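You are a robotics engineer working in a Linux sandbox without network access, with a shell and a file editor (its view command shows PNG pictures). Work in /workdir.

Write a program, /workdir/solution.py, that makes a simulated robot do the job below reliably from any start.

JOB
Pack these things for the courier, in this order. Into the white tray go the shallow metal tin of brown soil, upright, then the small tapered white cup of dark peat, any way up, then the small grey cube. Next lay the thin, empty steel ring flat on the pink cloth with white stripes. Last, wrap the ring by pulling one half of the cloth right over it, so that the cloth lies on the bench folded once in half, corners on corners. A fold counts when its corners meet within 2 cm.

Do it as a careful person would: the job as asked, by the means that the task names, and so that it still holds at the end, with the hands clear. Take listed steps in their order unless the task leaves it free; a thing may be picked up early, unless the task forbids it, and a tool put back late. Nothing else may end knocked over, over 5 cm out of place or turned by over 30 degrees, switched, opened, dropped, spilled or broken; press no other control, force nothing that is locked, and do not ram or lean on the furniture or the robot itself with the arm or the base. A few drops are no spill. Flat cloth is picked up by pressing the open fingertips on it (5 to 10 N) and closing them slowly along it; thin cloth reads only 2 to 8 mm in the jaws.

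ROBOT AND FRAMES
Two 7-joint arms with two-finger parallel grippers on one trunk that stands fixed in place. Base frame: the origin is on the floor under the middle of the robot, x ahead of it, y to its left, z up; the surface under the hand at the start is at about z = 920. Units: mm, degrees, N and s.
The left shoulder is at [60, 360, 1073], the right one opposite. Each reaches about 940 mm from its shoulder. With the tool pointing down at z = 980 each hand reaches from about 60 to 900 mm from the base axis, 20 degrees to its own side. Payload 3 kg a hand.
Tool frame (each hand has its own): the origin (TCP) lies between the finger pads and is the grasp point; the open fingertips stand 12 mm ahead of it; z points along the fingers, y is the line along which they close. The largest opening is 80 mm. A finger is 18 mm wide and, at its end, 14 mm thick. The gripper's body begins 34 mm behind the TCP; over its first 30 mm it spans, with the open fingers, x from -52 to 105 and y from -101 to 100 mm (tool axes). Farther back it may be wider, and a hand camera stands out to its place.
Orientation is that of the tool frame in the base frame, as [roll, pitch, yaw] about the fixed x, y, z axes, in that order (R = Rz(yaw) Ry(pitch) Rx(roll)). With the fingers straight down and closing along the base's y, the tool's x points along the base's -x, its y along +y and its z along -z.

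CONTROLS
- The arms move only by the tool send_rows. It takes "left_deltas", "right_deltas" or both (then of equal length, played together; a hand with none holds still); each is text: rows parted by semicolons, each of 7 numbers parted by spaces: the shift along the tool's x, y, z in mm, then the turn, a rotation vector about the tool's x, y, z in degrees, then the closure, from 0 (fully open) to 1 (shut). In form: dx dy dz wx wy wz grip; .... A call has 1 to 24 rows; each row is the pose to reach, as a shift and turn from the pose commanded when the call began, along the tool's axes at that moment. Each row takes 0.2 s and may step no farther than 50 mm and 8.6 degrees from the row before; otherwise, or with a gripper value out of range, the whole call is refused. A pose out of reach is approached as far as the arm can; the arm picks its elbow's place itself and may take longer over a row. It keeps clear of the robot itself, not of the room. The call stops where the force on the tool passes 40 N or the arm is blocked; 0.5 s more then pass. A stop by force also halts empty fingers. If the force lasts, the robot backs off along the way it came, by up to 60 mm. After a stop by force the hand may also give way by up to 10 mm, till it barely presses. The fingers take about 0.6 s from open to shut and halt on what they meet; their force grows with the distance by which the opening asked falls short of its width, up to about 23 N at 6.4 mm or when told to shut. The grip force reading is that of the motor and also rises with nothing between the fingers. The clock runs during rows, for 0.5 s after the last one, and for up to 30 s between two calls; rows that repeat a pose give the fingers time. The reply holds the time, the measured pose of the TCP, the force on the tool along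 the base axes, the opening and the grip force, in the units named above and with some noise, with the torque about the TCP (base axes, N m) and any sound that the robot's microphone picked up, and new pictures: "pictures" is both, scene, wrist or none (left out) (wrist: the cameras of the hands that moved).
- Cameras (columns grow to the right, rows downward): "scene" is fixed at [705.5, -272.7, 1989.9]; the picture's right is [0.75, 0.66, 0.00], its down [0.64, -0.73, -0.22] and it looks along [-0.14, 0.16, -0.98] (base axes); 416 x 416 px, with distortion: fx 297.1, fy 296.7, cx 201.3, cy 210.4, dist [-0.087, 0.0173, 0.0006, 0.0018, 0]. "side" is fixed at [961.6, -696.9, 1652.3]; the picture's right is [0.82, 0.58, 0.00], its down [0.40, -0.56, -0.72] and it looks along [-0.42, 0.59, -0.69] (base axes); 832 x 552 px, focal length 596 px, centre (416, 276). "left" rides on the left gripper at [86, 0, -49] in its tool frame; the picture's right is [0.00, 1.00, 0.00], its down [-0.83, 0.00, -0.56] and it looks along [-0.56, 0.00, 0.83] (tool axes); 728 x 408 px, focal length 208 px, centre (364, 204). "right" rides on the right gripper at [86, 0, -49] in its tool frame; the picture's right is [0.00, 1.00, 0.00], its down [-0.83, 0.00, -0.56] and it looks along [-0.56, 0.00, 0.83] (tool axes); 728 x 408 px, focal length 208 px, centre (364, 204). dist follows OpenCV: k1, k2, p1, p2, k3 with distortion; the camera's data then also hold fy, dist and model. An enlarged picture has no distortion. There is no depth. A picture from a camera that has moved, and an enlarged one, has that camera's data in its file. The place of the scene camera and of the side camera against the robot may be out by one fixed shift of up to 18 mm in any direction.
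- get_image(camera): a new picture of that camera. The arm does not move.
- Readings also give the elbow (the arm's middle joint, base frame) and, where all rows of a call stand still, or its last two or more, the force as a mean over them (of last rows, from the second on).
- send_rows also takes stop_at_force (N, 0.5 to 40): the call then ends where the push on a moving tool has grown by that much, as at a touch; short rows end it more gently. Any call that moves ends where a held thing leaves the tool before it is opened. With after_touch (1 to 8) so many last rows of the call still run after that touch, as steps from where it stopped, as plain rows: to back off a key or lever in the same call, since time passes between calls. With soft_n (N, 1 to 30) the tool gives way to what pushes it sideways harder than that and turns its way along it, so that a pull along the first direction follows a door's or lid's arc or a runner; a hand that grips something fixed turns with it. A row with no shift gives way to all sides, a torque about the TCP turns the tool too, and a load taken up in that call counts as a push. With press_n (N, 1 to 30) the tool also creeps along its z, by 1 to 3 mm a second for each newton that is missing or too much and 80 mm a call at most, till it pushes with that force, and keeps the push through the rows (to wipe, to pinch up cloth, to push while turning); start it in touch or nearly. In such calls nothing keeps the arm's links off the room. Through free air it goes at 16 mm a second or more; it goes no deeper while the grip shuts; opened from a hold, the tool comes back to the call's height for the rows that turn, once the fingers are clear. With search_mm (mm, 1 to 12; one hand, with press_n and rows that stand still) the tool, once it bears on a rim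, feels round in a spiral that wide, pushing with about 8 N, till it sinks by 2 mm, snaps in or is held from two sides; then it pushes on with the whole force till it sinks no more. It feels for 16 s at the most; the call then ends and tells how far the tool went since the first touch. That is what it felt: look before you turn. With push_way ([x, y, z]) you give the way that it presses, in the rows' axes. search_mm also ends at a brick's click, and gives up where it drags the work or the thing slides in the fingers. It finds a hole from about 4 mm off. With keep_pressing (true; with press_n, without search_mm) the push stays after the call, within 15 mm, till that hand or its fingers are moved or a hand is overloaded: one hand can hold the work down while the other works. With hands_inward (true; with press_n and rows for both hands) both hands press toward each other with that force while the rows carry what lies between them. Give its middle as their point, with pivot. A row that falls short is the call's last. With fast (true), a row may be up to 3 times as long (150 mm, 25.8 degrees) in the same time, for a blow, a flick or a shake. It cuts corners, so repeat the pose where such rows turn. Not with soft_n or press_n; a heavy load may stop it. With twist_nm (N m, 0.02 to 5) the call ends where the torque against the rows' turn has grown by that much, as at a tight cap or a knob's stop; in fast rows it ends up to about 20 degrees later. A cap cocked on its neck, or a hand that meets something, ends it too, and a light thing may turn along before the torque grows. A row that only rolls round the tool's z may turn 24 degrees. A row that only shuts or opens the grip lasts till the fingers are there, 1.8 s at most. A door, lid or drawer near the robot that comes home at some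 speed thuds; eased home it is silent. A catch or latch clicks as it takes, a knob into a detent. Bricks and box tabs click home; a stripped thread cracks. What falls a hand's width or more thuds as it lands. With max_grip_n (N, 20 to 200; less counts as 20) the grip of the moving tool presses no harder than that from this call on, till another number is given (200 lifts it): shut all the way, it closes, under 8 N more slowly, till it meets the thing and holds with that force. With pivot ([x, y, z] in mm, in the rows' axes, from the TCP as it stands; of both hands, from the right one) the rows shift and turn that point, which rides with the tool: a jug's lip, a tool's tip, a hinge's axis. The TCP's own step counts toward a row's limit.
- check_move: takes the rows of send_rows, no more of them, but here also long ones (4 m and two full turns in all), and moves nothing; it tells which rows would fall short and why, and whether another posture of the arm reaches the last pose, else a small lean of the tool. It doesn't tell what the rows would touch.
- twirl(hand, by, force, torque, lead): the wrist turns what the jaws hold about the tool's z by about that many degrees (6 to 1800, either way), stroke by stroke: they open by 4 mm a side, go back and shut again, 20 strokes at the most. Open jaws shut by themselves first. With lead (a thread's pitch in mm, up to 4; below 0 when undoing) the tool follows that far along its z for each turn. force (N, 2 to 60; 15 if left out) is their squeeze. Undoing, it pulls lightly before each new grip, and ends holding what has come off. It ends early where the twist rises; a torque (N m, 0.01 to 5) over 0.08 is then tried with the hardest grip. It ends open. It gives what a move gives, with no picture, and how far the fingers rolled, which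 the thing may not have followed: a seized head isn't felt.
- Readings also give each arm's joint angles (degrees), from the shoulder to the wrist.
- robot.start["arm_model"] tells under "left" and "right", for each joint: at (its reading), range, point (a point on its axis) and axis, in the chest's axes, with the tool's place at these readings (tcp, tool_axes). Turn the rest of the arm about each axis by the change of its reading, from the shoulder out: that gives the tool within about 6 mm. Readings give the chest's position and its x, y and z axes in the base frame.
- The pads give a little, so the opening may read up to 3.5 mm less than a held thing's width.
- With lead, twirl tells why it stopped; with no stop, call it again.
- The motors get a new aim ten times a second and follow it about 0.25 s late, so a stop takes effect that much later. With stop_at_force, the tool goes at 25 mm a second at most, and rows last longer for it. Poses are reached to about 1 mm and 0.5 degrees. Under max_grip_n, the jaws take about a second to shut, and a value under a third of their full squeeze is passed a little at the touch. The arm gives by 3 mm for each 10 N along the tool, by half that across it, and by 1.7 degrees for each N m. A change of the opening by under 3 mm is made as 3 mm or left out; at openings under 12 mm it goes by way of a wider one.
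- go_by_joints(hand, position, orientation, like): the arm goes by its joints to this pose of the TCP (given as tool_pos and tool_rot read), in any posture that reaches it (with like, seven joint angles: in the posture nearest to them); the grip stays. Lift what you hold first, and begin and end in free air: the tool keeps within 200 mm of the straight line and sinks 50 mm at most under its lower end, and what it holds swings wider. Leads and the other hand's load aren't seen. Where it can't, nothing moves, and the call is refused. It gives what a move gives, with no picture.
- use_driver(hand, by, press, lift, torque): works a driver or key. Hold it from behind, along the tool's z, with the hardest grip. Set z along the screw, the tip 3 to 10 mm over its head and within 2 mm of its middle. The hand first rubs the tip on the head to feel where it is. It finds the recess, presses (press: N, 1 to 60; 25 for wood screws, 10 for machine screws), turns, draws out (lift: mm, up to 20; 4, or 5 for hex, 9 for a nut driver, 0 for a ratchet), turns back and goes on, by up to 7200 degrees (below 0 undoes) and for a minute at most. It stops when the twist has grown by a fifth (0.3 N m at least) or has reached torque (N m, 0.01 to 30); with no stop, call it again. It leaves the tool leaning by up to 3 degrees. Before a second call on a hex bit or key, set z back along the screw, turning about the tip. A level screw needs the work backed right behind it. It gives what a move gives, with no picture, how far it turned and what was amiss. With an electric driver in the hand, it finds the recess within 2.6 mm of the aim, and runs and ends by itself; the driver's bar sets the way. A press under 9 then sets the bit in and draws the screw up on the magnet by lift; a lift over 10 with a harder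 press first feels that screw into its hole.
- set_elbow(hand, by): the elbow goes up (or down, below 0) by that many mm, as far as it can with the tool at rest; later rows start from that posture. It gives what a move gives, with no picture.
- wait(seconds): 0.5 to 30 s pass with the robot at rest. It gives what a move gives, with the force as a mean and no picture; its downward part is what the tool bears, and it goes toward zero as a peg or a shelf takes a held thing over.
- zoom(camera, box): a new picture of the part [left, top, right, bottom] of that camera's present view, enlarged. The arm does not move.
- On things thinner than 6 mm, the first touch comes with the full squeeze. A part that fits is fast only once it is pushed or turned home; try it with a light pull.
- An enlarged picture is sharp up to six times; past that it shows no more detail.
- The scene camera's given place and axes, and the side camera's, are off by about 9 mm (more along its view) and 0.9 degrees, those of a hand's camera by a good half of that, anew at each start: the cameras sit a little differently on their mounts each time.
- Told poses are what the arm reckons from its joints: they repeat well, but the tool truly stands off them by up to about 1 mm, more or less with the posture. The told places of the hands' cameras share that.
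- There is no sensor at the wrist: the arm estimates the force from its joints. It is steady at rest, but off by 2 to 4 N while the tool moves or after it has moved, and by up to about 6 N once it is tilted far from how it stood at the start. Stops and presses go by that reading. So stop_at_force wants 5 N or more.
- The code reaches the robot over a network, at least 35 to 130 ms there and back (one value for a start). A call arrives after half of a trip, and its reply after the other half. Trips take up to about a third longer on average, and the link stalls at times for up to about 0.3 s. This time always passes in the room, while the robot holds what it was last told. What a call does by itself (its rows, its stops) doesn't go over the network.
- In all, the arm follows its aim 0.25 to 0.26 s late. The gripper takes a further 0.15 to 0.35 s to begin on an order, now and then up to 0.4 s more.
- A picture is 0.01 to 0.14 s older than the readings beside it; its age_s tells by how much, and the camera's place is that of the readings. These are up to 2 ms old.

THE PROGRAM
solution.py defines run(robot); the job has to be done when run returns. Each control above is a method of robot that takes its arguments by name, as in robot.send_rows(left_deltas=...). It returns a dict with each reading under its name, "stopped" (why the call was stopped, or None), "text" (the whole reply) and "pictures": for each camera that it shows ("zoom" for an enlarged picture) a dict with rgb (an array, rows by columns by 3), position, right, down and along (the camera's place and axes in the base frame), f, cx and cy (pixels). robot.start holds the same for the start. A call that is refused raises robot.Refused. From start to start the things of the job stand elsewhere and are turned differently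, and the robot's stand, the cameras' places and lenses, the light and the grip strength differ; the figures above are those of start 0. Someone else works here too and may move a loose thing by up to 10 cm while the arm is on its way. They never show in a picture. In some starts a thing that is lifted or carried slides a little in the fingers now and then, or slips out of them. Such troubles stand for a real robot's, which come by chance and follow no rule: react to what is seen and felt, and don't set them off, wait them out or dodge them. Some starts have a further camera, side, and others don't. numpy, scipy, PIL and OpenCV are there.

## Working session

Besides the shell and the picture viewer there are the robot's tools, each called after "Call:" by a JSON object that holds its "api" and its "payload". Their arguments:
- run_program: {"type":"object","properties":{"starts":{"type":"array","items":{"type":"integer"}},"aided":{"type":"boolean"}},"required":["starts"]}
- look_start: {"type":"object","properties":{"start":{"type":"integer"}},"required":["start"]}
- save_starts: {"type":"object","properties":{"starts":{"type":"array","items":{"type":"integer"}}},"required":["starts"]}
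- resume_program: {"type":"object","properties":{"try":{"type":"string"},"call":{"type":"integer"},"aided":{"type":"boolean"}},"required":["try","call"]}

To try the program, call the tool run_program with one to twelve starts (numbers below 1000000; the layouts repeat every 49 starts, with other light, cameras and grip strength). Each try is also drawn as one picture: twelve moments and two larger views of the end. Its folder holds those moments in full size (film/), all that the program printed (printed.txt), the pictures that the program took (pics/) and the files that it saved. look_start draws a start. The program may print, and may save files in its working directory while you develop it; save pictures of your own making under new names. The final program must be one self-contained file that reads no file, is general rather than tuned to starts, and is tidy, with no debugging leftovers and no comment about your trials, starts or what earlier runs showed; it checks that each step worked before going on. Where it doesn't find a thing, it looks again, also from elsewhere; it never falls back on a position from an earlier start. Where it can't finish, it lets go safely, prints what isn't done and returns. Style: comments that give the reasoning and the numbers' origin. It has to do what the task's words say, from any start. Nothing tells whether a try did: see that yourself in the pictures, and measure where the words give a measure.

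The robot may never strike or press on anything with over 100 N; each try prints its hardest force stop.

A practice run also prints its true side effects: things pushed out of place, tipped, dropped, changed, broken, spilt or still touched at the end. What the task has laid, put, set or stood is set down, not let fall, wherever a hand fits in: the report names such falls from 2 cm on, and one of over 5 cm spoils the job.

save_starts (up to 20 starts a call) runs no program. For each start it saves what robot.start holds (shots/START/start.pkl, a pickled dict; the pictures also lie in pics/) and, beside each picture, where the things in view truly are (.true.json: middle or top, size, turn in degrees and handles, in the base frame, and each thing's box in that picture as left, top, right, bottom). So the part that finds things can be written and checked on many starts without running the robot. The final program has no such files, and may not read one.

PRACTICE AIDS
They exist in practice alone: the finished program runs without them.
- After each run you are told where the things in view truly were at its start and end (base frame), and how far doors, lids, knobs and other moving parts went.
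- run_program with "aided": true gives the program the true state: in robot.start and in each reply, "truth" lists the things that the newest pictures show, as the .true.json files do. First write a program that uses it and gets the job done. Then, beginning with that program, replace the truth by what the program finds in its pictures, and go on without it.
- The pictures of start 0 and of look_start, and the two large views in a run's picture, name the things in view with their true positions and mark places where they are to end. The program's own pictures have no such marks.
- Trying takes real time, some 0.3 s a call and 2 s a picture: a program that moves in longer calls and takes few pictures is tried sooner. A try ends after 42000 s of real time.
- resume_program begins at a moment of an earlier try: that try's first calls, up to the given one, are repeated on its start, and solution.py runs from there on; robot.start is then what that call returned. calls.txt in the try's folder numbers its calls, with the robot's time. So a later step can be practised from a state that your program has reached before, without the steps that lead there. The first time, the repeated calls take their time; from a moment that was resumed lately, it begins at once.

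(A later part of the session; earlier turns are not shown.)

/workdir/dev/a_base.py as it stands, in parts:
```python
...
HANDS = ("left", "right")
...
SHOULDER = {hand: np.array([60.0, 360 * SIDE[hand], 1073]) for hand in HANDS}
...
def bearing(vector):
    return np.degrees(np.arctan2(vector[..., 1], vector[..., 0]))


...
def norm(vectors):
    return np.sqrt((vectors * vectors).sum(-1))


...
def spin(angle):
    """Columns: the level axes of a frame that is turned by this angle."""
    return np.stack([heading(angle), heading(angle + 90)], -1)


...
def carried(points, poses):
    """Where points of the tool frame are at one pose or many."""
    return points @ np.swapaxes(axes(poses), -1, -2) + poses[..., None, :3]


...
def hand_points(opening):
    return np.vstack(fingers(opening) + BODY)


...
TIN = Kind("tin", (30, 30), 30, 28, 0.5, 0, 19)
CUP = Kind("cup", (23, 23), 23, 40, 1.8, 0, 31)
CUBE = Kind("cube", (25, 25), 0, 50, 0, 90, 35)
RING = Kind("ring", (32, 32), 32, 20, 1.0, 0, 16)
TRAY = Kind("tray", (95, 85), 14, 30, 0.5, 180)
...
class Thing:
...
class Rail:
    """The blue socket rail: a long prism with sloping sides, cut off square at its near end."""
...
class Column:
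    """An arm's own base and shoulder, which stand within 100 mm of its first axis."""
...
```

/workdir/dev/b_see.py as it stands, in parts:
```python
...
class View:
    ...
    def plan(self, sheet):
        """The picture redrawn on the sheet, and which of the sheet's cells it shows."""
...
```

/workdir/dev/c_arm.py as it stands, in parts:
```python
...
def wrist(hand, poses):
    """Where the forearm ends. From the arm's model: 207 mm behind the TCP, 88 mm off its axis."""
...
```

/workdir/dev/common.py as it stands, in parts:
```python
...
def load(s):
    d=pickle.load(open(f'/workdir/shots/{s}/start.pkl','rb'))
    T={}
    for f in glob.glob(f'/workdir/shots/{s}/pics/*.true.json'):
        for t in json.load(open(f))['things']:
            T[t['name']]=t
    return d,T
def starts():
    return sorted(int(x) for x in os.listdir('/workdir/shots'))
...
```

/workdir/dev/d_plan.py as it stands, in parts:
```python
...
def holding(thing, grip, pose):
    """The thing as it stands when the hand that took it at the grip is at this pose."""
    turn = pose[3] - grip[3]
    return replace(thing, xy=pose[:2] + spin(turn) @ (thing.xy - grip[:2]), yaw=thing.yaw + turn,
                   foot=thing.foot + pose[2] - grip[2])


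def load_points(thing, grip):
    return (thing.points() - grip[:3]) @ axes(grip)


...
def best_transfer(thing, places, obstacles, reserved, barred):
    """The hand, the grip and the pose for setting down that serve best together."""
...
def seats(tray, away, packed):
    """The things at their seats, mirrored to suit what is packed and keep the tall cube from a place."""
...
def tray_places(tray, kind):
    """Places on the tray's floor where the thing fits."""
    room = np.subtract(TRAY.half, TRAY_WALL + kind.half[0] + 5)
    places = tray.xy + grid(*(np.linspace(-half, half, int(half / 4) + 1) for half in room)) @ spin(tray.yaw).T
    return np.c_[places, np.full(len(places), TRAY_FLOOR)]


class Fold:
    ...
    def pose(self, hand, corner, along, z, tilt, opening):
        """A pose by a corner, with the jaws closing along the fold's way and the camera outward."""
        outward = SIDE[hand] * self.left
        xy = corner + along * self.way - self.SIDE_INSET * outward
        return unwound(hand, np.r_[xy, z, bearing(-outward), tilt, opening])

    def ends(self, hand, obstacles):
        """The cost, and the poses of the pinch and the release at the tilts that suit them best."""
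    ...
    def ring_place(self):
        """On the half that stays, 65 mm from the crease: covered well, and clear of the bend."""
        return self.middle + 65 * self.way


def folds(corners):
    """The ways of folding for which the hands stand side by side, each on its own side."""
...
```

```bash
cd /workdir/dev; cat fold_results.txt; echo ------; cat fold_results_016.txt
```

```text
== 017_start99 way [-1.  0.] grip [34, 35] {'inset': 23, 'side': 30, 'over': 60, 'sweep': [50, 938], 'press': 44}
pinch   |  -17   29   0 w 1.8 |  -13   28   0 w 2.1
top     |  -10   27  90 w 1.8 |   -5   30 100 w 1.9
land    |  -17   27   3 w 1.8 |   -8   29   9 w 1.9
open    |  -17   25   3 w39.8 |  -11   26   3 w40.0
sweep   |    7   27   5 w39.8 |   31   28  15 w40.0
press   |    9   26   8 w 0.0 |   26   28   4 w 0.0
end     |    8   27   5 w 0.0 |   29   28  11 w 0.0
MISS    |  -56   -6   5 w 0.0 |  -28    3  11 w 0.0
== 017_start1 way [-1.  0.] grip [0, 1] {'inset': 12, 'side': 45, 'over': 48, 'sweep': [42, 938], 'press': 32}
pinch   |  -17   41   0 w 4.0 |  -19   36   0 w 3.2
top     |  -14   40 107 w 1.9 |  -17   37 112 w 2.1
land    |  -11   40   4 w 1.9 |  -15   38  10 w 2.1
open    |  -13   41   3 w39.8 |   -7   41  21 w40.1
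sweep   |   48   42   5 w39.8 |   43   43  11 w40.1
press   |   49   41   6 w 0.0 |   44   42   6 w 0.0
end     |   49   42   3 w 0.0 |   43   44   8 w 0.0
MISS    |   -2   -6   3 w 0.0 |   -0    2   8 w 0.0
== 017_start148 way [-1.  0.] grip [3, 22] {'inset': 23, 'side': 45, 'over': 60, 'sweep': [50, 941], 'press': 44}
pinch   |  -15   43   0 w 4.5 |  -19   40   3 w 2.2
top     |  -12   41  90 w 2.0 |  -16   43 105 w 2.2
land    |  -13   42   3 w 2.0 |  -14   44   8 w 2.2
open    |  -12   41   3 w40.0 |  -15   42   4 w40.1
sweep   |    5   40   4 w40.0 |   36   43  21 w40.1
press   |    7   40   8 w 0.0 |   23   43  13 w 0.0
end     |    6   40   5 w 0.0 |   32   44  19 w 0.0
MISS    |  -56   -8   5 w 0.0 |  -25    4  19 w 0.0
== 017_start197 way [-1.  0.] grip [41, 40] {'inset': 18, 'side': 30, 'over': 54, 'sweep': [42, 938], 'press': 38}
pinch   |  -10   28   0 w 1.8 |  -11   29   0 w 1.8
top     |   -9   27 101 w 1.8 |   -8   29 104 w 1.8
land    |   -9   28   8 w 1.8 |  -10   28  13 w 1.8
open    |   -9   27   4 w39.9 |   -9   27   4 w39.9
sweep   |   56   29   6 w39.9 |   54   28  12 w39.9
press   |   56   28   4 w 0.0 |   56   27   6 w 0.0
end     |   56   29   2 w 0.0 |   56   28   6 w 0.0
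MISS    |   -0   -4   2 w 0.0 |    5    2   6 w 0.0
== 017_start50 way [-1.  0.] grip [31, 31] {'inset': 23, 'side': 30, 'over': 60, 'sweep': [56, 936.5], 'press': 44}
pinch   |  -17   28   0 w 1.9 |  -12   28   0 w 1.9
top     |  -11   26  90 w 1.9 |   -7   29 103 w 1.9
land    |  -13   28   2 w 1.9 |   -9   29   9 w 1.9
open    |  -12   26   3 w39.9 |  -10   28   3 w40.0
sweep   |    5   25   7 w39.9 |   37   28  15 w40.0
press   |    6   25   8 w 0.0 |   33   28   5 w 0.0
end     |    5   25   7 w 0.0 |   36   29  12 w 0.0
MISS    |  -57   -9   7 w 0.0 |  -27    4  12 w 0.0
== 017_start295 way [-1.  0.] grip [45, 22] {'inset': 12, 'side': 45, 'over': 48, 'press': 32}
pinch   |  -15   40   3 w 1.8 |  -19   36   0 w 2.3
top     |  -14   41 108 w 1.8 |  -18   37 109 w 2.3
land    |  -12   42  10 w 1.8 |  -15   39  11 w 2.3
open    |  -13   43   3 w39.8 |   -3   42  24 w40.3
sweep   |   47   44   3 w39.8 |   44   44  11 w40.3
press   |   47   43   5 w 0.0 |   46   43   5 w 0.0
end     |   47   44   3 w 0.0 |   45   45   7 w 0.0
MISS    |   -4   -4   3 w 0.0 |    1    2   7 w 0.0
------
== 016_start148 way [-1.  0.] grip [0, 1] {'inset': 18, 'side': 35, 'over': 54, 'press': 38}
pinch   |  -11   33   0 w 4.3 |  -19   17   3 w 3.1
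top     |   -7   33 105 w 2.2 |  -15   24 108 w 2.2
land    |   -5   34   4 w 2.2 |  -15   25  10 w 2.2
open    |   -8   33   3 w40.1 |  -13   30   3 w40.1
sweep   |   56   34   5 w40.1 |   55   32   7 w40.1
press   |   56   32   9 w 0.0 |   54   33   6 w 0.0
end     |   57   34   3 w 0.0 |   55   34   5 w 0.0
MISS    |   -1   -5   3 w 0.0 |    3    2   5 w 0.0
== 016_start246 way [-1.  0.] grip [24, 31] {'inset': 18, 'over': 54, 'press': 38}
pinch   |  -10   20   0 w 2.2 |   -9   21   0 w 1.9
top     |   -6   20  98 w 2.2 |   -6   20  99 w 1.9
land    |   -6   19   6 w 2.2 |   -6   20   5 w 1.9
open    |   -9   18   3 w40.2 |   -6   20   3 w40.0
sweep   |   54   21   7 w40.2 |   51   20  12 w40.0
press   |   54   20   3 w 0.0 |   54   20   2 w 0.0
end     |   55   21   2 w 0.0 |   54   20   2 w 0.0
MISS    |   -2   -4   2 w 0.0 |    3    1   2 w 0.0
== 016_start1 way [-1.  0.] grip [8, 7] {'inset': 18, 'opening': 36, 'over': 54, 'press': 38}
pinch   |   -8   18   0 w 2.6 |   -0   15   5 w 2.9
top     |   -5   17 100 w 2.6 |   -1   14 112 w 2.8
land    |   -5   17   6 w 2.6 |   -0   14  19 w 2.8
open    |   -8   18   3 w39.6 |   -3   15  11 w39.7
sweep   |   47   19  15 w39.6 |   39   15  12 w39.7
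press   |   52   19   2 w 0.0 |   36   11   1 w 0.0
end     |   52   20   4 w 0.0 |   39   14   9 w 0.0
MISS    |   -4   -3   4 w 0.0 |  -12   -2   9 w 0.0
== 016_start50 way [-1.  0.] grip [31, 30] {'inset': 28, 'opening': 46, 'wide': 50, 'over': 70, 'sweep': [58, 941], 'press': 52}
pinch   |  -10   20   0 w 2.4 |  -10   20   0 w 2.2
top     |   -7   20 100 w 2.4 |   -7   19 102 w 2.2
land    |   -7   20   6 w 2.4 |   -7   18   6 w 2.2
open    |    2   15   3 w50.4 |    7   18   6 w50.2
sweep   |   18   17   7 w50.4 |   16   19   7 w50.2
press   |   21   17  10 w 0.0 |   17   19   8 w 0.0
end     |   19   17   7 w 0.0 |   16   19   7 w 0.0
MISS    |  -54   -5   7 w 0.0 |  -50    2   7 w 0.0
== 016_start99 way [-1.  0.] grip [41, 18] {'inset': 18, 'side': 55, 'over': 54, 'press': 38}
pinch   |  -21   48   6 w 1.9 |  -25   46   5 w 2.2
top     |  -21   49 108 w 1.9 |  -22   49 109 w 2.1
land    |  -14   52   8 w 1.9 |  -19   50  12 w 2.1
open    |  -16   50   3 w39.8 |  -17   50   3 w40.2
sweep   |   57   53   2 w39.8 |   54   54   5 w40.2
press   |   57   53   3 w 0.0 |   54   53   6 w 0.0
end     |   57   53   3 w 0.0 |   54   54   5 w 0.0
MISS    |   -0   -5   3 w 0.0 |    4    2   5 w 0.0
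== 016_start197 way [-1.  0.] grip [40, 20] {'inset': 24, 'wide': 50, 'over': 62, 'sweep': [50, 941], 'press': 44}
pinch   |  -17   19   0 w 1.8 |   -9   19   0 w 2.4
top     |   -7   16  90 w 1.8 |   -9   20 106 w 2.4
land    |   -8   16   2 w 1.8 |   -9   20  13 w 2.4
open    |   -8   16   3 w49.8 |  -16   16   5 w50.4
sweep   |   10   15   5 w49.8 |   17   18   9 w50.4
press   |   12   14   9 w 0.0 |   14   18   3 w 0.0
end     |   11   15   5 w 0.0 |   14   19   3 w 0.0
MISS    |  -53   -8   5 w 0.0 |  -47    3   3 w 0.0
```

```bash
cd /workdir/runs/013_start34; cut -c1-260 log.txt | sed -n 1,200p | grep -v "^      TRUTH" | head -150
```

```text
    #2 t4.2 rows 13 l [ 502.4   67.5 1260.3] F[-1.  0.  2.] w79.9 g0 r [ 512.9 -412.7 1259.4] F[ 0. -0.  1.] w79.9 g0 
    #6 t8.0 rows 12 l [ 384.2  372.6 1269.3] F[-1. -0.  0.] w79.9 g0 r [ 504.4 -197.4 1260.3] F[1. 1. 2.] w79.9 g0 
calibrated 0.81 [ 5.6  0.2 -4.7  0.1  0.1  0.3] [-1.3  3.  -4.2  0.1 -0.3  0. ] [  1.  -13.4  -8.7   0.6  -0.1  -0.1]
corners [ 356.7   36.3  351.9 -264.9  656.9 -273.2  661.7   28.1]
Rail(xy=array([368.3, 456.4]), yaw=np.float64(0.09478706801201654))
  found tray [532.5 144.3] 96.55 0.57
  found tin [330.8 264.3] 0.00 0.68
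  found cup [319.4 103.1] 0.00 0.66
  found cube [340.7 504.5] 85.57 0.65
  found ring [729.4  18.8] 0.00 0.72
fold option 0.35 [-1.  0.]
    #10 check every row is in reach
Done: finding the things.
approach tin left [330.8 264.3 939.   20.   10.   76. ] [500.5 128.5 943.   20.   10.   70. ]
    #11 check every row is in reach
    #12 t18.6 rows 10 l [330.7 265.3 993. ] F[-1.  0.  1.] w76.0 g0 r [ 330.  -480.2 1219.9] F[-1. -0. -0.] w79.9 g0 
    #13 check every row is in reach
  update tray [535.4 146.2] 97.08 0.56 [2.9 2. ]
  update tin [330.3 266. ] 0.00 0.85 [-0.5  1.7]
  update cup [322.5  99.1] 0.00 0.75 [ 3.1 -4.1]
    #16 t23.3 rows 12 l [330.3 265.9 939. ] F[-2.  1.  1.] w76.0 g0 
    #17 t24.9 rows 1 l [330.4 265.9 939. ] F[-2. -0.  1.] w59.8 g33 
width 59.80
    #18 t26.7 rows 6 l [330.1 265.5 984.6] F[-2.  0.  0.] w59.8 g32 
put [503.6 130.2 943.   20.   10.   70. ]
    #19 check every row is in reach
    #20 t30.3 rows 12 l [503.6 130.8 982.8] F[-2.  1.  1.] w59.8 g32 
  update tray [533.1 145.2] 96.55 0.27 [-2.3 -1. ]
  update cup [218.9 119.1] 0.00 0.27 [-103.6   20. ]
    #23 t34.8 rows 10 l [503.8 129.8 942.9] F[-3. -0.  2.] w59.8 g32 
short 0.90
    #24 t36.1 rows 1 l [503.8 129.8 942.9] F[-2.  0.  1.] w69.8 g0 
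    #25 t38.0 rows 6 l [ 503.3  129.4 1002.5] F[-2.  1.  1.] w69.8 g0 
  update tray [534.1 147.2] 97.08 0.42 [-1.3  0.9]
  update tin [504.1 131.4] 0.00 0.72 [0.6 1.2]
  update cup [218.9 119.2] 0.00 0.27 [-103.6   20.1]
Done: the tin into the tray.
approach cup left [322.5  99.1 951.  -40.    0.   62. ] [569.6 126.1 955.  -10.    0.   56. ]
    #28 check every row is in reach
    #29 t43.6 rows 10 l [ 322.    99.2 1005.3] F[-2.  1.  1.] w63.7 g0 
    #30 check every row is in reach
  update tray [535.8 145.8] 97.08 0.62 [ 1.8 -1.4]
  update tin [501.4 130.5] 0.00 0.66 [-2.7 -0.8]
  update cup [324.4 100.9] 0.00 0.71 [1.9 1.8]
    #33 t48.0 rows 12 l [325.1 101.6 950.5] F[-1. -0.  2.] w63.7 g0 
    #34 t49.8 rows 1 l [324.9 101.6 950.6] F[ 0. -1.  2.] w42.8 g31 
width 42.80
    #35 t51.6 rows 6 l [324.8 101.  996. ] F[-1.  0.  1.] w42.8 g32 
put [571.4 124.7 955.  -10.    0.   56. ]
    #36 check every row is in reach
    #37 t56.2 rows 16 l [570.9 124.4 996.2] F[-3. -1.  0.] w42.8 g31 
  update tray [539.5 149.5] 97.62 0.30 [3.7 3.7]
  update tin [503.1 131.2] 0.00 0.81 [1.6 0.7]
  update ring [731.1  19.4] 0.00 0.82 [1.7 0.6]
    #40 t60.5 rows 10 l [571.8 124.8 954.9] F[-1.  1.  3.] w42.8 g32 
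short 0.90
    #41 t61.9 rows 1 l [571.7 125.2 953.6] F[-2.  0.  3.] w55.8 g0 
    #42 t63.7 rows 6 l [ 571.2  125.  1015.6] F[-2.  0.  1.] w55.8 g0 
  update tray [538.3 149.5] 97.08 0.43 [2.5 3.7]
  update tin [502.7 130.9] 0.00 0.79 [-0.4 -0.3]
  update cup [571.9 124.8] 0.00 0.79 [0.6 0.1]
  update ring [730.9  19.4] 0.00 0.83 [-0.2  0.1]
Done: the cup into the tray.
approach cube left [325.9 507.  955.   -9.4 -20.   70.4] [549.2 206.6 959.  -69.4 -20.   60. ]
    #45 check every row is in reach
    #46 t72.5 rows 20 l [ 324.8  505.6 1015.4] F[-1.  0.  2.] w70.9 g0 
    #47 check every row is in reach
  update cube [342.  504.2] 84.27 0.69 [ 1.3 -0.3]
    #50 t76.5 rows 14 l [327.1 506.5 977.7] F[-2.  0.  3.] w70.9 g0  left hand out of reach, approached as far as the arm can: row 10 (row 10: the arm would meet the robot's body; short by 4.0 mm and 0.0 degrees)
Trying again: the hand met something on its way down to the cube.
    #51 t77.4 rows 1 l [327.  506.6 977.8] F[-2.  0.  3.] w70.9 g0 
    #52 t79.0 rows 5 l [ 326.9  506.6 1025.1] F[-0. -1.  2.] w70.9 g0 
    #53 check every row is in reach
    #54 t82.0 rows 10 l [ 354.4  510.3 1149.6] F[-2.  0.  2.] w77.8 g0 
  search cube [340.  504.5] 0.63
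approach cube left [325.3 507.3 955.  -10.7 -20.   70.4] [549.6 206.7 959.  -70.7 -20.   60. ]
    #57 check every row is in reach
    #58 t85.9 rows 10 l [ 325.1  507.  1015.2] F[-2.  0.  1.] w70.9 g0 
    #59 check every row is in reach
  update cube [342.  504.5] 84.27 0.72 [2. 0.]
    #62 t89.8 rows 14 l [327.7 507.5 977.4] F[-2.  0.  2.] w70.9 g0  left hand out of reach, approached as far as the arm can: row 10 (row 10: the arm would meet the robot's body; short by 4.0 mm and 0.0 degrees)
Trying again: the hand met something on its way down to the cube.
    #63 t90.7 rows 1 l [327.7 507.6 977.4] F[-2.  0.  2.] w70.9 g0 
    #64 t92.3 rows 5 l [ 327.1  507.  1025. ] F[-1. -1.  1.] w70.9 g0 
    #65 check every row is in reach
    #66 t95.2 rows 10 l [ 354.1  509.9 1150. ] F[-1. -0.  1.] w79.9 g0 
  search cube [340.  504.2] 0.63
approach cube left [325.3 506.9 955.  -10.7 -20.   70.4] [549.6 206.7 959.  -70.7 -20.   60. ]
    #69 check every row is in reach
    #70 t99.1 rows 10 l [ 325.5  506.9 1015.8] F[-2.  1.  2.] w70.9 g0 
    #71 check every row is in reach
  update cube [342.6 504.4] 84.27 0.70 [2.6 0.3]
    #74 t103.1 rows 14 l [327.9 507.4 977.5] F[-1. -1.  3.] w70.9 g0  left hand out of reach, approached as far as the arm can: row 10 (row 10: the arm would meet the robot's body; short by 5.0 mm and 0.0 degrees)
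Trying again: the hand met something on its way down to the cube.
    #75 t104.0 rows 1 l [327.9 507.5 977.6] F[-1. -1.  3.] w70.9 g0 
    #76 t105.7 rows 5 l [ 327.2  507.6 1025.3] F[-2.  0.  0.] w70.9 g0 
    #77 check every row is in reach
    #78 t108.5 rows 10 l [ 354.3  510.1 1149.8] F[-2. -1.  2.] w77.8 g0 
  search cube [340.  504.3] 0.64
approach cube left [325.2 507.1 955.  -10.7 -20.   70.4] [549.6 206.7 959.  -70.7 -20.   60. ]
    #81 check every row is in reach
    #82 t112.3 rows 10 l [ 325.1  506.5 1015.1] F[-1.  1.  0.] w70.9 g0 
    #83 check every row is in reach
  update cube [342.2 504.6] 84.27 0.71 [2.2 0.3]
    #86 t116.3 rows 14 l [327.6 507.9 976.8] F[-1.  0.  4.] w70.9 g0  left hand out of reach, approached as far as the arm can: row 10 (row 10: the arm would meet the robot's body; short by 4.0 mm and 0.0 degrees)
Trying again: the hand met something on its way down to the cube.
    #87 t117.1 rows 1 l [327.6 507.9 976.9] F[-1.  0.  3.] w70.9 g0 
    #88 t118.7 rows 5 l [ 326.8  507.5 1025.4] F[-2. -1.  1.] w70.9 g0 
    #89 check every row is in reach
    #90 t121.7 rows 10 l [ 353.5  510.3 1149.5] F[-2.  1.  0.] w77.8 g0 
  search cube [340.2 504.3] 0.63
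approach cube left [325.4 507.1 955.  -10.7 -20.   70.4] [549.6 206.7 959.  -70.7 -20.   60. ]
    #93 check every row is in reach
    #94 t125.6 rows 10 l [ 324.7  508.1 1015.4] F[-1.  0.  1.] w70.6 g0 
    #95 check every row is in reach
  update cube [342.  504.5] 84.27 0.71 [1.9 0.3]
    #98 t129.9 rows 14 l [327.2 507.1 978.1] F[-2. -1.  2.] w70.6 g0  left hand out of reach, approached as far as the arm can: row 10 (row 10: the arm would meet the robot's body; short by 5.0 mm and 0.0 degrees)
Trying again: the hand met something on its way down to the cube.
    #99 t130.7 rows 1 l [327.2 507.2 978.2] F[-2. -1.  2.] w70.6 g0 
    #100 t132.3 rows 5 l [ 327.   506.4 1025.5] F[-3.  1.  2.] w70.6 g0 
    #101 check every row is in reach
    #102 t135.3 rows 10 l [ 354.2  510.6 1150.3] F[-2.  2.  1.] w77.8 g0 
  search cube [340.  504.2] 0.64
approach cube left [325.3 507.  955.  -10.7 -20.   70.4] [549.6 206.7 959.  -70.7 -20.   60. ]
    #105 check every row is in reach
    #106 t139.2 rows 10 l [ 325.2  507.6 1014.9] F[-1.  1.  2.] w70.6 g0 
    #107 check every row is in reach
  update cube [342.  504.5] 84.27 0.71 [2.  0.3]
    #110 t143.1 rows 13 l [327.1 507.4 979.1] F[-1. -1.  3.] w70.6 g0  left hand out of reach, approached as far as the arm can: row 9 (row 9: the arm would meet the robot's body; short by 4.0 mm and 0.0 degrees)
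Trying again: the hand met something on its way down to the cube.
    #111 t143.9 rows 1 l [327.2 507.4 979.2] F[-1. -1.  3.] w70.6 g0 
    #112 t145.6 rows 5 l [ 326.2  507.6 1024.6] F[-2.  0.  1.] w70.6 g0 
    #113 check every row is in reach
    #114 t149.2 rows 10 l [ 353.9  510.7 1149.6] F[-2.  0.  1.] w77.8 g0 
  search cube [340.  504.2] 0.64
Not done: the cube into the tray; the ring onto the cloth; the fold over the ring. Reason: the cube would not stay where it was put.
wall 918.06 cpu 32.36
```

```bash
cd /workdir; ls runs/013_start34 runs/013_start34/film shots/34 | head -60; python - <<'E'
import pickle,numpy as np
np.set_printoptions(precision=1,suppress=True,linewidth=200)
for f in('012_34','013_34'):
    C=pickle.load(open('/workdir/data/runs/%s.pkl'%f,'rb'))
    print(f)
    for n,(name,k,r) in enumerate(C[:62]):
        if n>38 and 'left_tool_pos' in r and name=='send_rows': print(n,np.array(r['left_tool_pos']),r['left_tool_rot'],r['left_joint angles'],r['left_elbow'])
print(C[0][2]['arm_model']['left'])
E
```

```text
runs/013_start34:
calls.pkl
calls.txt
film
film.png
log.txt
pics
printed.txt
sol.txt
solution.py

runs/013_start34/film:
00_0s.png
01_15s.png
02_30s.png
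03_44s.png
04_56s.png
05_68s.png
06_86s.png
07_99s.png
08_112s.png
09_126s.png
10_140s.png
11_150s.png

shots/34:
pics
start.pkl
012_34
39 [ 324.4  505.1 1013.7] [-179.7, 20.1, 170.8] [-77.2, -67.7, 43.1, 170.8, 61.8, 72.3, -85.9] [55.1, 85.1, 1249.0]
42 [327.  506.  954.1] [179.9, 19.7, 169.2] [-79.2, -62.2, 55.3, 173.7, 74.5, 65.3, -93.4] [78.9, 94.0, 1262.1]
43 [326.8 505.9 955.3] [179.9, 19.8, 169.3] [-79.2, -62.3, 55.0, 173.6, 74.2, 65.5, -93.2] [78.0, 94.0, 1262.0]
44 [ 326.2  506.  1000.2] [-179.7, 19.9, 169.4] [-79.1, -67.2, 46.6, 171.1, 65.2, 72.3, -89.2] [68.0, 83.9, 1247.9]
45 [ 292.6  392.4 1034.3] [179.9, 20.1, 140.8] [-74.3, -97.5, 40.5, 173.8, 61.2, 108.0, -104.1] [25.0, 36.1, 1094.0]
46 [ 291.9  394.8 1033.6] [179.8, 20.0, 141.2] [-75.3, -98.0, 40.8, 173.8, 61.5, 108.5, -104.5] [30.9, 35.2, 1091.0]
47 [ 292.   394.8 1033.6] [179.9, 20.0, 141.2] [-75.3, -98.0, 40.8, 173.8, 61.5, 108.5, -104.5] [30.9, 35.2, 1091.0]
48 [ 291.9  394.9 1033.6] [179.9, 20.0, 141.2] [-75.3, -97.9, 40.8, 173.8, 61.5, 108.5, -104.5] [30.9, 35.2, 1091.0]
49 [ 291.5  394.6 1090.3] [179.9, 20.0, 141.3] [-73.2, -89.5, 30.3, 166.6, 51.0, 105.4, -100.4] [9.0, 46.1, 1147.1]
013_34
40 [571.8 124.8 954.9] [179.9, 0.2, 170.2] [5.7, 11.5, 19.4, 122.9, -5.4, 46.2, 18.6] [196.1, 319.0, 1367.0]
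41 [571.7 125.2 953.6] [-179.7, -0.2, 169.7] [5.5, 11.7, 19.5, 122.8, -4.9, 46.4, 17.7] [197.1, 319.0, 1367.0]
42 [ 571.2  125.  1015.6] [179.9, -0.1, 169.7] [5.3, 6.3, 19.8, 119.6, -2.8, 54.6, 16.4] [169.2, 322.0, 1379.1]
46 [ 324.8  505.6 1015.4] [180.0, 20.1, 170.7] [2.0, -67.1, -47.2, 173.6, -40.2, 51.9, -14.7] [-207.0, 430.2, 1247.2]
50 [327.1 506.5 977.7] [-180.0, 20.1, 169.2] [11.2, -73.2, -64.2, 173.9, -60.5, 56.0, -6.2] [-212.0, 490.0, 1198.9]
51 [327.  506.6 977.8] [180.0, 20.0, 169.2] [11.2, -73.2, -64.1, 173.8, -60.4, 56.0, -6.2] [-212.0, 490.0, 1198.9]
52 [ 326.9  506.6 1025.1] [180.0, 20.0, 169.2] [12.8, -77.9, -55.2, 170.4, -51.7, 63.5, -6.5] [-216.9, 491.9, 1185.0]
54 [ 354.4  510.3 1149.6] [179.8, -25.0, -152.7] [28.6, -36.3, -44.2, 128.5, -15.4, 103.5, 22.5] [-35.1, 476.9, 1362.9]
58 [ 325.1  507.  1015.2] [-179.9, 20.0, 169.3] [12.6, -78.4, -57.4, 171.3, -54.1, 63.3, -6.1] [-218.0, 493.1, 1180.1]
{'at': [2.23, -25.77, 3.13, 122.28, 1.36, 83.45, 4.89], 'range': [[-164.0, 164.0], [-99.0, 99.0], [-164.0, 164.0], [6.0, 174.0], [-164.0, 164.0], [-33.0, 179.0], [-209.0, 119.0]], 'point': [[60.0, 360.0, 0.0], [60.0, 360.0, 0.0], [-77.3, 365.3, 284.6], [-3.3, 358.0, 320.4], [386.0, 322.7, 358.6], [386.0, 322.7, 358.6], [473.7, 315.2, 251.6]], 'axis': [[0.0, 0.0, -1.0], [0.0389, 0.9992, 0.0], [0.4345, -0.0169, -0.9005], [0.088, 0.9958, 0.0237], [-0.9899, 0.0847, 0.1138], [0.0853, 0.9964, 0.0001], [-0.0002, -0.0001, 1.0]], 'slides': [False, False, False, False, False, False, False], 'tcp': [473.7, 315.2, 151.6], 'tool_axes': [[-1.0, 0.0001, -0.0002], [0.0001, 1.0, 0.0001], [0.0002, 0.0001, -1.0]]}
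```

View /workdir/start0/pics/000_side.png

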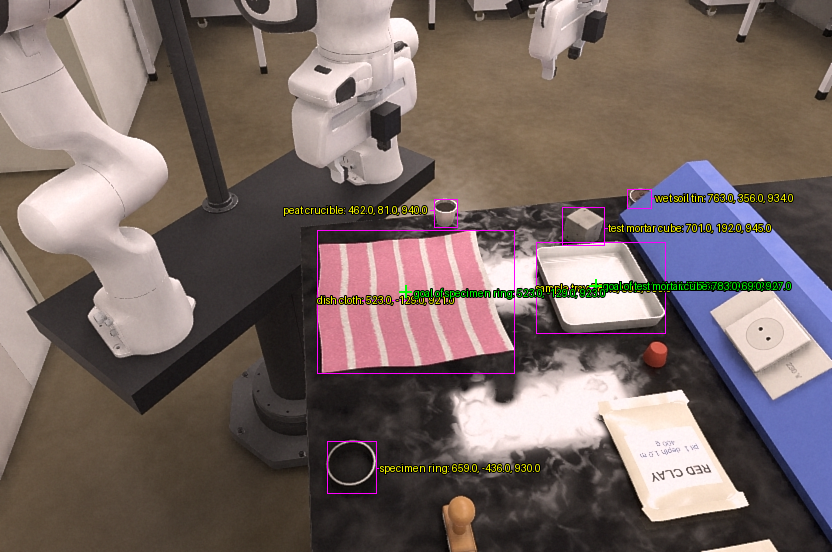

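```bash
cd /workdir/dev; cat t_plan.py common.py; nproc
```

```text
import sys,time
from common import *
exec(''.join(open(f).read() for f in('a_base.py','b_see.py','c_arm.py','d_plan.py')))
NAMES={TIN:'wet soil tin',CUP:'peat crucible',CUBE:'test mortar cube',RING:'specimen ring',TRAY:'sample tray'}
np.set_printoptions(precision=0,suppress=True,linewidth=200)
def world(s):
    T=load(s)[1]; b=T['island right side']; E=spin(b['yaw']+90)
    rail=Rail(np.array(b['top'][:2])+E@[-233,504],b['yaw']+90)
    return {k:Thing(k,np.array(T[n]['centre'][:2]),T[n].get('yaw',0)) for k,n in NAMES.items()},[rail,Column('left'),Column('right')],np.array(T['dish cloth']['own_corners'])[:,:2]
def gap(pose,obs,load=None):
    P=hand_points(pose[...,5].max()); P=P if load is None else np.vstack([P,load])
    return min(o.gap(carried(P,pose)).min() for o in obs)
if __name__=='__main__':
  for s in [int(a) for a in sys.argv[1:]] or starts():
    th,fixed,K=world(s); plan=seats(th[TRAY],K.mean(0),[]); line='%2d'%s
    for k in (TIN,CUP,CUBE,RING):
        obs=fixed+[t for q,t in th.items() if q is not k]
        t0=time.time()
        if k is RING:
            F=[(sum(f.ends(h,obs)[0] for h in HANDS),f) for f in folds(K)]
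            c,f=min(F,key=lambda x:x[0]); places=np.r_[f.ring_place(),921][None]
            line+=' FOLD %s way %.0f %s'%(np.array([x[0] for x in F]),bearing(f.way),np.array([p[4] for h in HANDS for p in f.ends(h,obs)[1:]]))
        else:
            plan.pop(k); places=tray_places(th[TRAY],k)
        h,g=best_transfer(th[k],places,obs,list(plan.values()),())
        c2,d=best_set_down(h,th[k],g,places,obs,list(plan.values())); L=load_points(th[k],g)
        path=route(h,at_height(g,g[2]+CARRY),at_height(d,d[2]+CARRY-2),obs,L)
        line+=' |%s t%.0f g%.0f/%.0f/%.0f r%.0f %.1fs'%(h[0],g[4],min(99,gap(g,obs)),min(99,gap(steps(path,(10,5,80)),obs,L)),min(99,gap(d,obs,L)),path[1][2]-g[2],time.time()-t0)
        th[k]=holding(th[k],g,d)
    print(line)
import pickle, json, glob, numpy as np, cv2, os
def load(s):
    d=pickle.load(open(f'/workdir/shots/{s}/start.pkl','rb'))
    T={}
    for f in glob.glob(f'/workdir/shots/{s}/pics/*.true.json'):
        for t in json.load(open(f))['things']:
            T[t['name']]=t
    return d,T
def starts():
    return sorted(int(x) for x in os.listdir('/workdir/shots'))
def sheet(ims,cols,path):
    h=max(i.shape[0] for i in ims); w=max(i.shape[1] for i in ims)
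    rows=(len(ims)+cols-1)//cols
    S=np.zeros((rows*h,cols*w,3),np.uint8)
    for k,i in enumerate(ims):
        if i.ndim==2: i=np.dstack([i]*3)
        S[k//cols*h:k//cols*h+i.shape[0],k%cols*w:k%cols*w+i.shape[1]]=i
    cv2.imwrite(path,S[...,::-1])
def pic(path):
    p=json.load(open(path[:-4]+'.json'))
    for k in ('position','right','down','along','dist'):
        if k in p: p[k]=np.array(p[k],float)
    p['rgb']=cv2.imread(path)[...,::-1].copy()
    return p
2
```

```bash
cd /workdir/dev; cat > t_plan.py <<'E'
import sys,time
from common import *
exec(''.join(open(f).read() for f in('a_base.py','b_see.py','c_arm.py','d_plan.py')))
NAMES={TIN:'wet soil tin',CUP:'peat crucible',CUBE:'test mortar cube',RING:'specimen ring',TRAY:'sample tray'}
np.set_printoptions(precision=0,suppress=True,linewidth=200)
def world(s):
    T=load(s)[1]; b=T['island right side']; E=spin(b['yaw']+90)
    rail=Rail(np.array(b['top'][:2])+E@[-233,504],b['yaw']+90)
    return {k:Thing(k,np.array(T[n]['centre'][:2]),T[n].get('yaw',0)) for k,n in NAMES.items()},[rail,Column('left'),Column('right')],np.array(T['dish cloth']['own_corners'])[:,:2]
def gap(pose,obs,load=None):
    P=hand_points(pose[...,5].max()); P=P if load is None else np.vstack([P,load])
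    return min(o.gap(carried(P,pose)).min() for o in obs)
if __name__=='__main__':
  for s in [int(a) for a in sys.argv[1:]] or starts():
    th,fixed,K=world(s); plan=seats(th[TRAY],K.mean(0),[]); line='%2d'%s
    K=K[np.argsort(bearing(K-K.mean(0)))]
    for k in (TIN,CUP,CUBE,RING):
        obs=fixed+[t for q,t in th.items() if q is not k]
        if k is RING:
            F=[(sum(f.ends(h,obs)[0] for h in HANDS)+0.1*f.way[0],f) for f in folds(K)]
            c,f=min(F,key=lambda x:x[0]); places=np.r_[f.ring_place(),921][None]
            line+=' FOLD %s way %.0f %s'%(np.array([x[0] for x in F]),bearing(f.way),np.array([p[4] for h in HANDS for p in f.ends(h,obs)[1:]]))
        else:
            plan.pop(k); places=tray_places(th[TRAY],k)
        h,g,d=best_transfer(th[k],places,obs,list(plan.values()),())
        L=load_points(th[k],g)
        line+=' |%s t%.0f o%.0f s%.0f g%.0f/%.0f'%(h[0],g[4],norm(g[:2]-th[k].xy),norm(wrist(h,g)-SHOULDER[h]),min(99,gap(g,obs)),min(99,gap(d,obs,L)))
        th[k]=holding(th[k],g,d)
    print(line)
E
time python t_plan.py
```

```text
 0 |l t-30 o6 s540 g11/12 |l t0 o0 s410 g99/15 |l t-10 o5 s540 g20/9 FOLD [123.   0.   6.   1.] way 44 [0. 0. 0. 0.] |r t0 o0 s521 g99/80
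 1 |l t0 o0 s283 g18/14 |l t0 o0 s346 g32/15 |l t20 o0 s313 g26/11 FOLD [0. 0.] way 179 [0. 0. 0. 0.] |l t20 o0 s683 g97/97
 2 |l t0 o0 s246 g22/14 |l t0 o0 s365 g27/15 |l t0 o0 s284 g70/11 FOLD [ 0. -0.] way 179 [0. 0. 0. 0.] |r t20 o0 s687 g99/99
 3 |l t0 o0 s332 g52/14 |l t10 o0 s270 g38/16 |l t0 o0 s456 g32/12 FOLD [ 0. -0.] way 179 [0. 0. 0. 0.] |r t0 o0 s582 g99/99
 4 |l t-30 o6 s558 g11/12 |r t20 o0 s661 g24/13 |l t20 o0 s602 g35/9 FOLD [300.   0. 206.   0.] way 44 [0. 0. 0. 0.] |r t0 o0 s489 g99/83
 5 |l t10 o0 s335 g19/13 |l t0 o0 s355 g87/15 |l t10 o0 s304 g31/12 FOLD [ 0. -0.] way 179 [0. 0. 0. 0.] |l t0 o0 s661 g32/99
 6 |l t10 o0 s245 g28/13 |l t0 o0 s268 g37/15 |l t0 o0 s367 g36/11 FOLD [0. 0.] way 179 [0. 0. 0. 0.] |r t20 o0 s683 g99/99
 7 |l t0 o0 s298 g35/14 |l t0 o0 s326 g84/15 |l t10 o0 s309 g13/11 FOLD [ 0. -0.] way 179 [0. 0. 0. 0.] |r t0 o0 s684 g99/99
 8 |l t0 o0 s310 g18/14 |l t0 o0 s370 g35/15 |l t0 o0 s269 g27/10 FOLD [ 0. -0.] way 179 [0. 0. 0. 0.] |l t0 o0 s687 g93/99
 9 |l t0 o0 s268 g28/13 |l t0 o0 s340 g75/11 |l t10 o0 s362 g15/10 FOLD [ 0. -0.] way 179 [0. 0. 0. 0.] |r t30 o0 s684 g99/99
10 |l t0 o0 s381 g13/14 |l t0 o0 s312 g43/15 |l t0 o0 s363 g89/12 FOLD [1. 1.] way 179 [0. 0. 0. 0.] |r t10 o0 s684 g99/81
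11 |l t-30 o0 s566 g12/12 |l t0 o0 s507 g74/14 |l t30 o0 s481 g18/10 FOLD [123.   0.   6.   0.] way -136 [0. 0. 0. 0.] |r t10 o0 s683 g48/99
12 |l t0 o0 s465 g37/13 |l t0 o0 s426 g99/16 |l t-10 o0 s493 g16/10 FOLD [ 0.  0.  0. -0.] way -136 [0. 0. 0. 0.] |r t0 o0 s404 g99/99
13 |l t10 o0 s250 g36/14 |l t0 o0 s265 g25/15 |l t0 o0 s330 g31/11 FOLD [ 0. -0.] way 179 [0. 0. 0. 0.] |r t10 o0 s680 g99/99
14 |l t0 o0 s338 g23/14 |l t0 o0 s314 g75/15 |l t0 o0 s336 g24/9 FOLD [0. 0.] way 179 [0. 0. 0. 0.] |r t10 o0 s685 g99/99
15 |l t0 o0 s355 g36/14 |l t0 o0 s234 g35/11 |l t20 o0 s241 g39/12 FOLD [3. 1.] way 179 [0. 0. 0. 0.] |r t0 o0 s608 g99/99
16 |l t0 o0 s579 g17/13 |l t0 o0 s491 g50/15 |l t-20 o15 s524 g9/11 FOLD [0. 0. 0. 1.] way 134 [0. 0. 0. 0.] |r t0 o0 s548 g37/99
17 |l t0 o0 s236 g28/13 |l t0 o0 s367 g27/15 |l t0 o0 s293 g80/10 FOLD [0. 0.] way 179 [0. 0. 0. 0.] |r t0 o0 s683 g99/99
18 |l t0 o0 s265 g43/13 |l t0 o0 s385 g35/18 |l t0 o0 s244 g18/10 FOLD [0. 0.] way 179 [0. 0. 0. 0.] |r t0 o0 s688 g99/99
19 |l t0 o0 s327 g26/14 |l t0 o0 s409 g26/15 |l t20 o0 s391 g26/12 FOLD [0. 0.] way 179 [0. 0. 0. 0.] |r t20 o0 s680 g99/91
20 |l t0 o0 s376 g20/14 |l t0 o0 s354 g30/16 |l t0 o0 s289 g59/12 FOLD [0. 0.] way 179 [0. 0. 0. 0.] |r t30 o0 s680 g99/99
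21 |r t30 o0 s544 g8/12 |l t0 o0 s363 g36/15 |l t0 o15 s224 g8/12 FOLD [0. 0.] way -1 [0. 0. 0. 0.] |r t20 o0 s679 g99/90
22 |l t0 o0 s287 g27/14 |l t0 o0 s362 g38/16 |l t10 o0 s327 g15/12 FOLD [ 0. -0.] way 179 [0. 0. 0. 0.] |r t0 o0 s648 g99/99
23 |l t0 o0 s315 g19/14 |l t0 o0 s372 g47/15 |l t0 o0 s258 g32/11 FOLD [ 0. -0.] way 179 [0. 0. 0. 0.] |r t40 o0 s689 g98/99
24 |l t0 o0 s345 g40/14 |l t0 o0 s482 g35/15 |l t20 o0 s419 g26/12 FOLD [0. 4.] way -1 [0. 0. 0. 0.] |r t10 o0 s687 g99/99
25 |l t0 o0 s234 g26/14 |l t0 o0 s367 g99/15 |l t20 o0 s329 g14/11 FOLD [ 0. -0.] way 179 [0. 0. 0. 0.] |r t0 o0 s595 g99/99
26 |l t0 o0 s376 g23/14 |l t0 o0 s411 g60/15 |l t10 o0 s416 g14/11 FOLD [ 0. -0.] way 179 [0. 0. 0. 0.] |r t10 o0 s683 g99/99
27 |l t0 o0 s386 g33/14 |r t0 o0 s384 g64/15 |l t-10 o15 s199 g8/12 FOLD [0. 0.] way -1 [0. 0. 0. 0.] |r t0 o0 s673 g26/86
28 |l t0 o0 s364 g39/14 |l t0 o0 s349 g99/16 |l t-10 o15 s225 g12/12 FOLD [1. 1.] way -1 [0. 0. 0. 0.] |r t10 o0 s684 g99/68
29 |l t0 o0 s265 g31/14 |l t0 o0 s472 g34/15 |l t0 o15 s223 g10/12 FOLD [0. 0.] way -1 [0. 0. 0. 0.] |r t10 o0 s685 g99/99
30 |l t0 o0 s235 g13/14 |l t0 o0 s285 g39/15 |l t10 o0 s351 g18/11 FOLD [ 0. -0.] way 179 [0. 0. 0. 0.] |r t0 o0 s662 g99/99
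31 |l t0 o0 s350 g40/14 |l t0 o0 s425 g99/15 |l t20 o0 s274 g23/11 FOLD [ 0. -0.] way 179 [0. 0. 0. 0.] |r t10 o0 s680 g99/99
32 |r t20 o0 s657 g8/14 |l t0 o0 s316 g27/16 |l t0 o0 s297 g42/11 FOLD [ 0. -0.] way 179 [0. 0. 0. 0.] |r t20 o0 s679 g99/99
33 |l t10 o0 s344 g31/14 |l t0 o0 s344 g28/15 |l t0 o0 s277 g55/12 FOLD [ 0. -0.] way 179 [0. 0. 0. 0.] |l t20 o0 s677 g34/99
34 |l t10 o0 s242 g37/14 |l t0 o0 s294 g55/15 |l t-20 o15 s177 g7/12 FOLD [1. 0.] way 179 [0. 0. 0. 0.] |l t0 o0 s669 g36/64
35 |l t0 o0 s492 g23/14 |l t0 o0 s453 g48/15 |l t0 o10 s574 g15/12 FOLD [1. 0. 1. 1.] way 44 [0. 0. 0. 0.] |r t0 o0 s580 g99/47
36 |l t0 o0 s236 g19/13 |l t0 o0 s316 g25/15 |l t0 o0 s387 g40/12 FOLD [0. 0.] way 179 [0. 0. 0. 0.] |r t30 o0 s692 g99/99
37 |l t0 o0 s328 g15/14 |l t0 o0 s333 g40/15 |l t10 o0 s348 g15/12 FOLD [0. 0.] way 179 [0. 0. 0. 0.] |r t30 o0 s681 g99/99
38 |l t0 o0 s429 g63/13 |l t10 o0 s608 g36/16 |l t20 o0 s609 g30/10 FOLD [123.   0.   6.   1.] way 44 [0. 0. 0. 0.] |r t0 o0 s479 g99/71
39 |l t0 o0 s398 g22/14 |r t0 o0 s333 g99/8 |l t0 o0 s382 g16/12 FOLD [0. 4.] way -1 [0. 0. 0. 0.] |r t20 o0 s685 g43/99
real	2m25.495s
user	2m17.866s
sys	0m5.481s
```

```bash
cd /workdir/runs; for d in 015_start246 016_start246 015_start197 016_start197 017_start197; do echo $d; grep -n "TRUTH sample tray" -B1 $d/log.txt | cut -c1-200; done; for d in 012_* 013_* 008_*; do echo $d; grep "TRUTH" $d/log.txt | grep -v "dish cloth" | awk '{print $2,$3}' | sort | uniq -c | tr '\n' ';'; echo; done; cat 013_start12/printed.txt | cut -c1-600 | head -30
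```

```text
015_start246
1-      TRUTH wet soil tin [386. 203. 934.] yaw 10.0 tilt 0
2:      TRUTH sample tray [569. 159. 935.] yaw 4.0 tilt 0
016_start246
1-      TRUTH wet soil tin [386. 203. 934.] yaw 10.0 tilt 0
2:      TRUTH sample tray [569. 159. 935.] yaw 4.0 tilt 0
--
9-    #2 t4.1 rows 14 l [641.1   9.7 979.4] F[-0. -0. -0.] w28.0 g0 r [ 639.1 -252.2  979.4] F[ 1.  1. -1.] w28.0 g0 
10:      TRUTH sample tray [611. 188. 935.] yaw 4.0 tilt 0
015_start197
1-      TRUTH wet soil tin [386. 203. 934.] yaw 9.0 tilt 0
2:      TRUTH sample tray [569. 159. 935.] yaw 4.0 tilt 0
016_start197
1-      TRUTH wet soil tin [386. 203. 934.] yaw 9.0 tilt 0
2:      TRUTH sample tray [569. 159. 935.] yaw 4.0 tilt 0
017_start197
1-      TRUTH wet soil tin [386. 203. 934.] yaw 9.0 tilt 0
2:      TRUTH sample tray [569. 159. 935.] yaw 4.0 tilt 0
--
9-    #2 t4.1 rows 14 l [640.5  -1.3 980.1] F[1. 0. 1.] w28.2 g0 r [ 639.4 -244.1  979.9] F[ 0. -1. -1.] w27.9 g0 
10:      TRUTH sample tray [584. 224. 935.] yaw 5.0 tilt 0
012_start0
      4 peat crucible;      1 sample tray;      4 specimen ring;      5 test mortar;      5 wet soil;
012_start23
      4 peat crucible;      1 sample tray;      6 specimen ring;      4 test mortar;      4 wet soil;
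012_start34
      4 peat crucible;      1 sample tray;      1 specimen ring;      6 test mortar;      4 wet soil;
013_start0
      4 peat crucible;      1 sample tray;      5 specimen ring;     10 test mortar;      4 wet soil;
013_start12
      4 peat crucible;      1 sample tray;      5 specimen ring;      4 test mortar;      6 wet soil;
013_start16
      4 peat crucible;      1 sample tray;      6 specimen ring;      4 test mortar;      4 wet soil;
013_start34
      4 peat crucible;      1 sample tray;      1 specimen ring;      1 test mortar;      4 wet soil;
008_start1
      4 peat crucible;      1 sample tray;      5 specimen ring;      4 test mortar;      4 wet soil;
ok Done: finding the things.
 Done: the tin into the tray.
 Done: the cup into the tray.
 Done: the cube into the tray.
 Done: the ring onto the cloth.
 Done: the fold over the ring.
```

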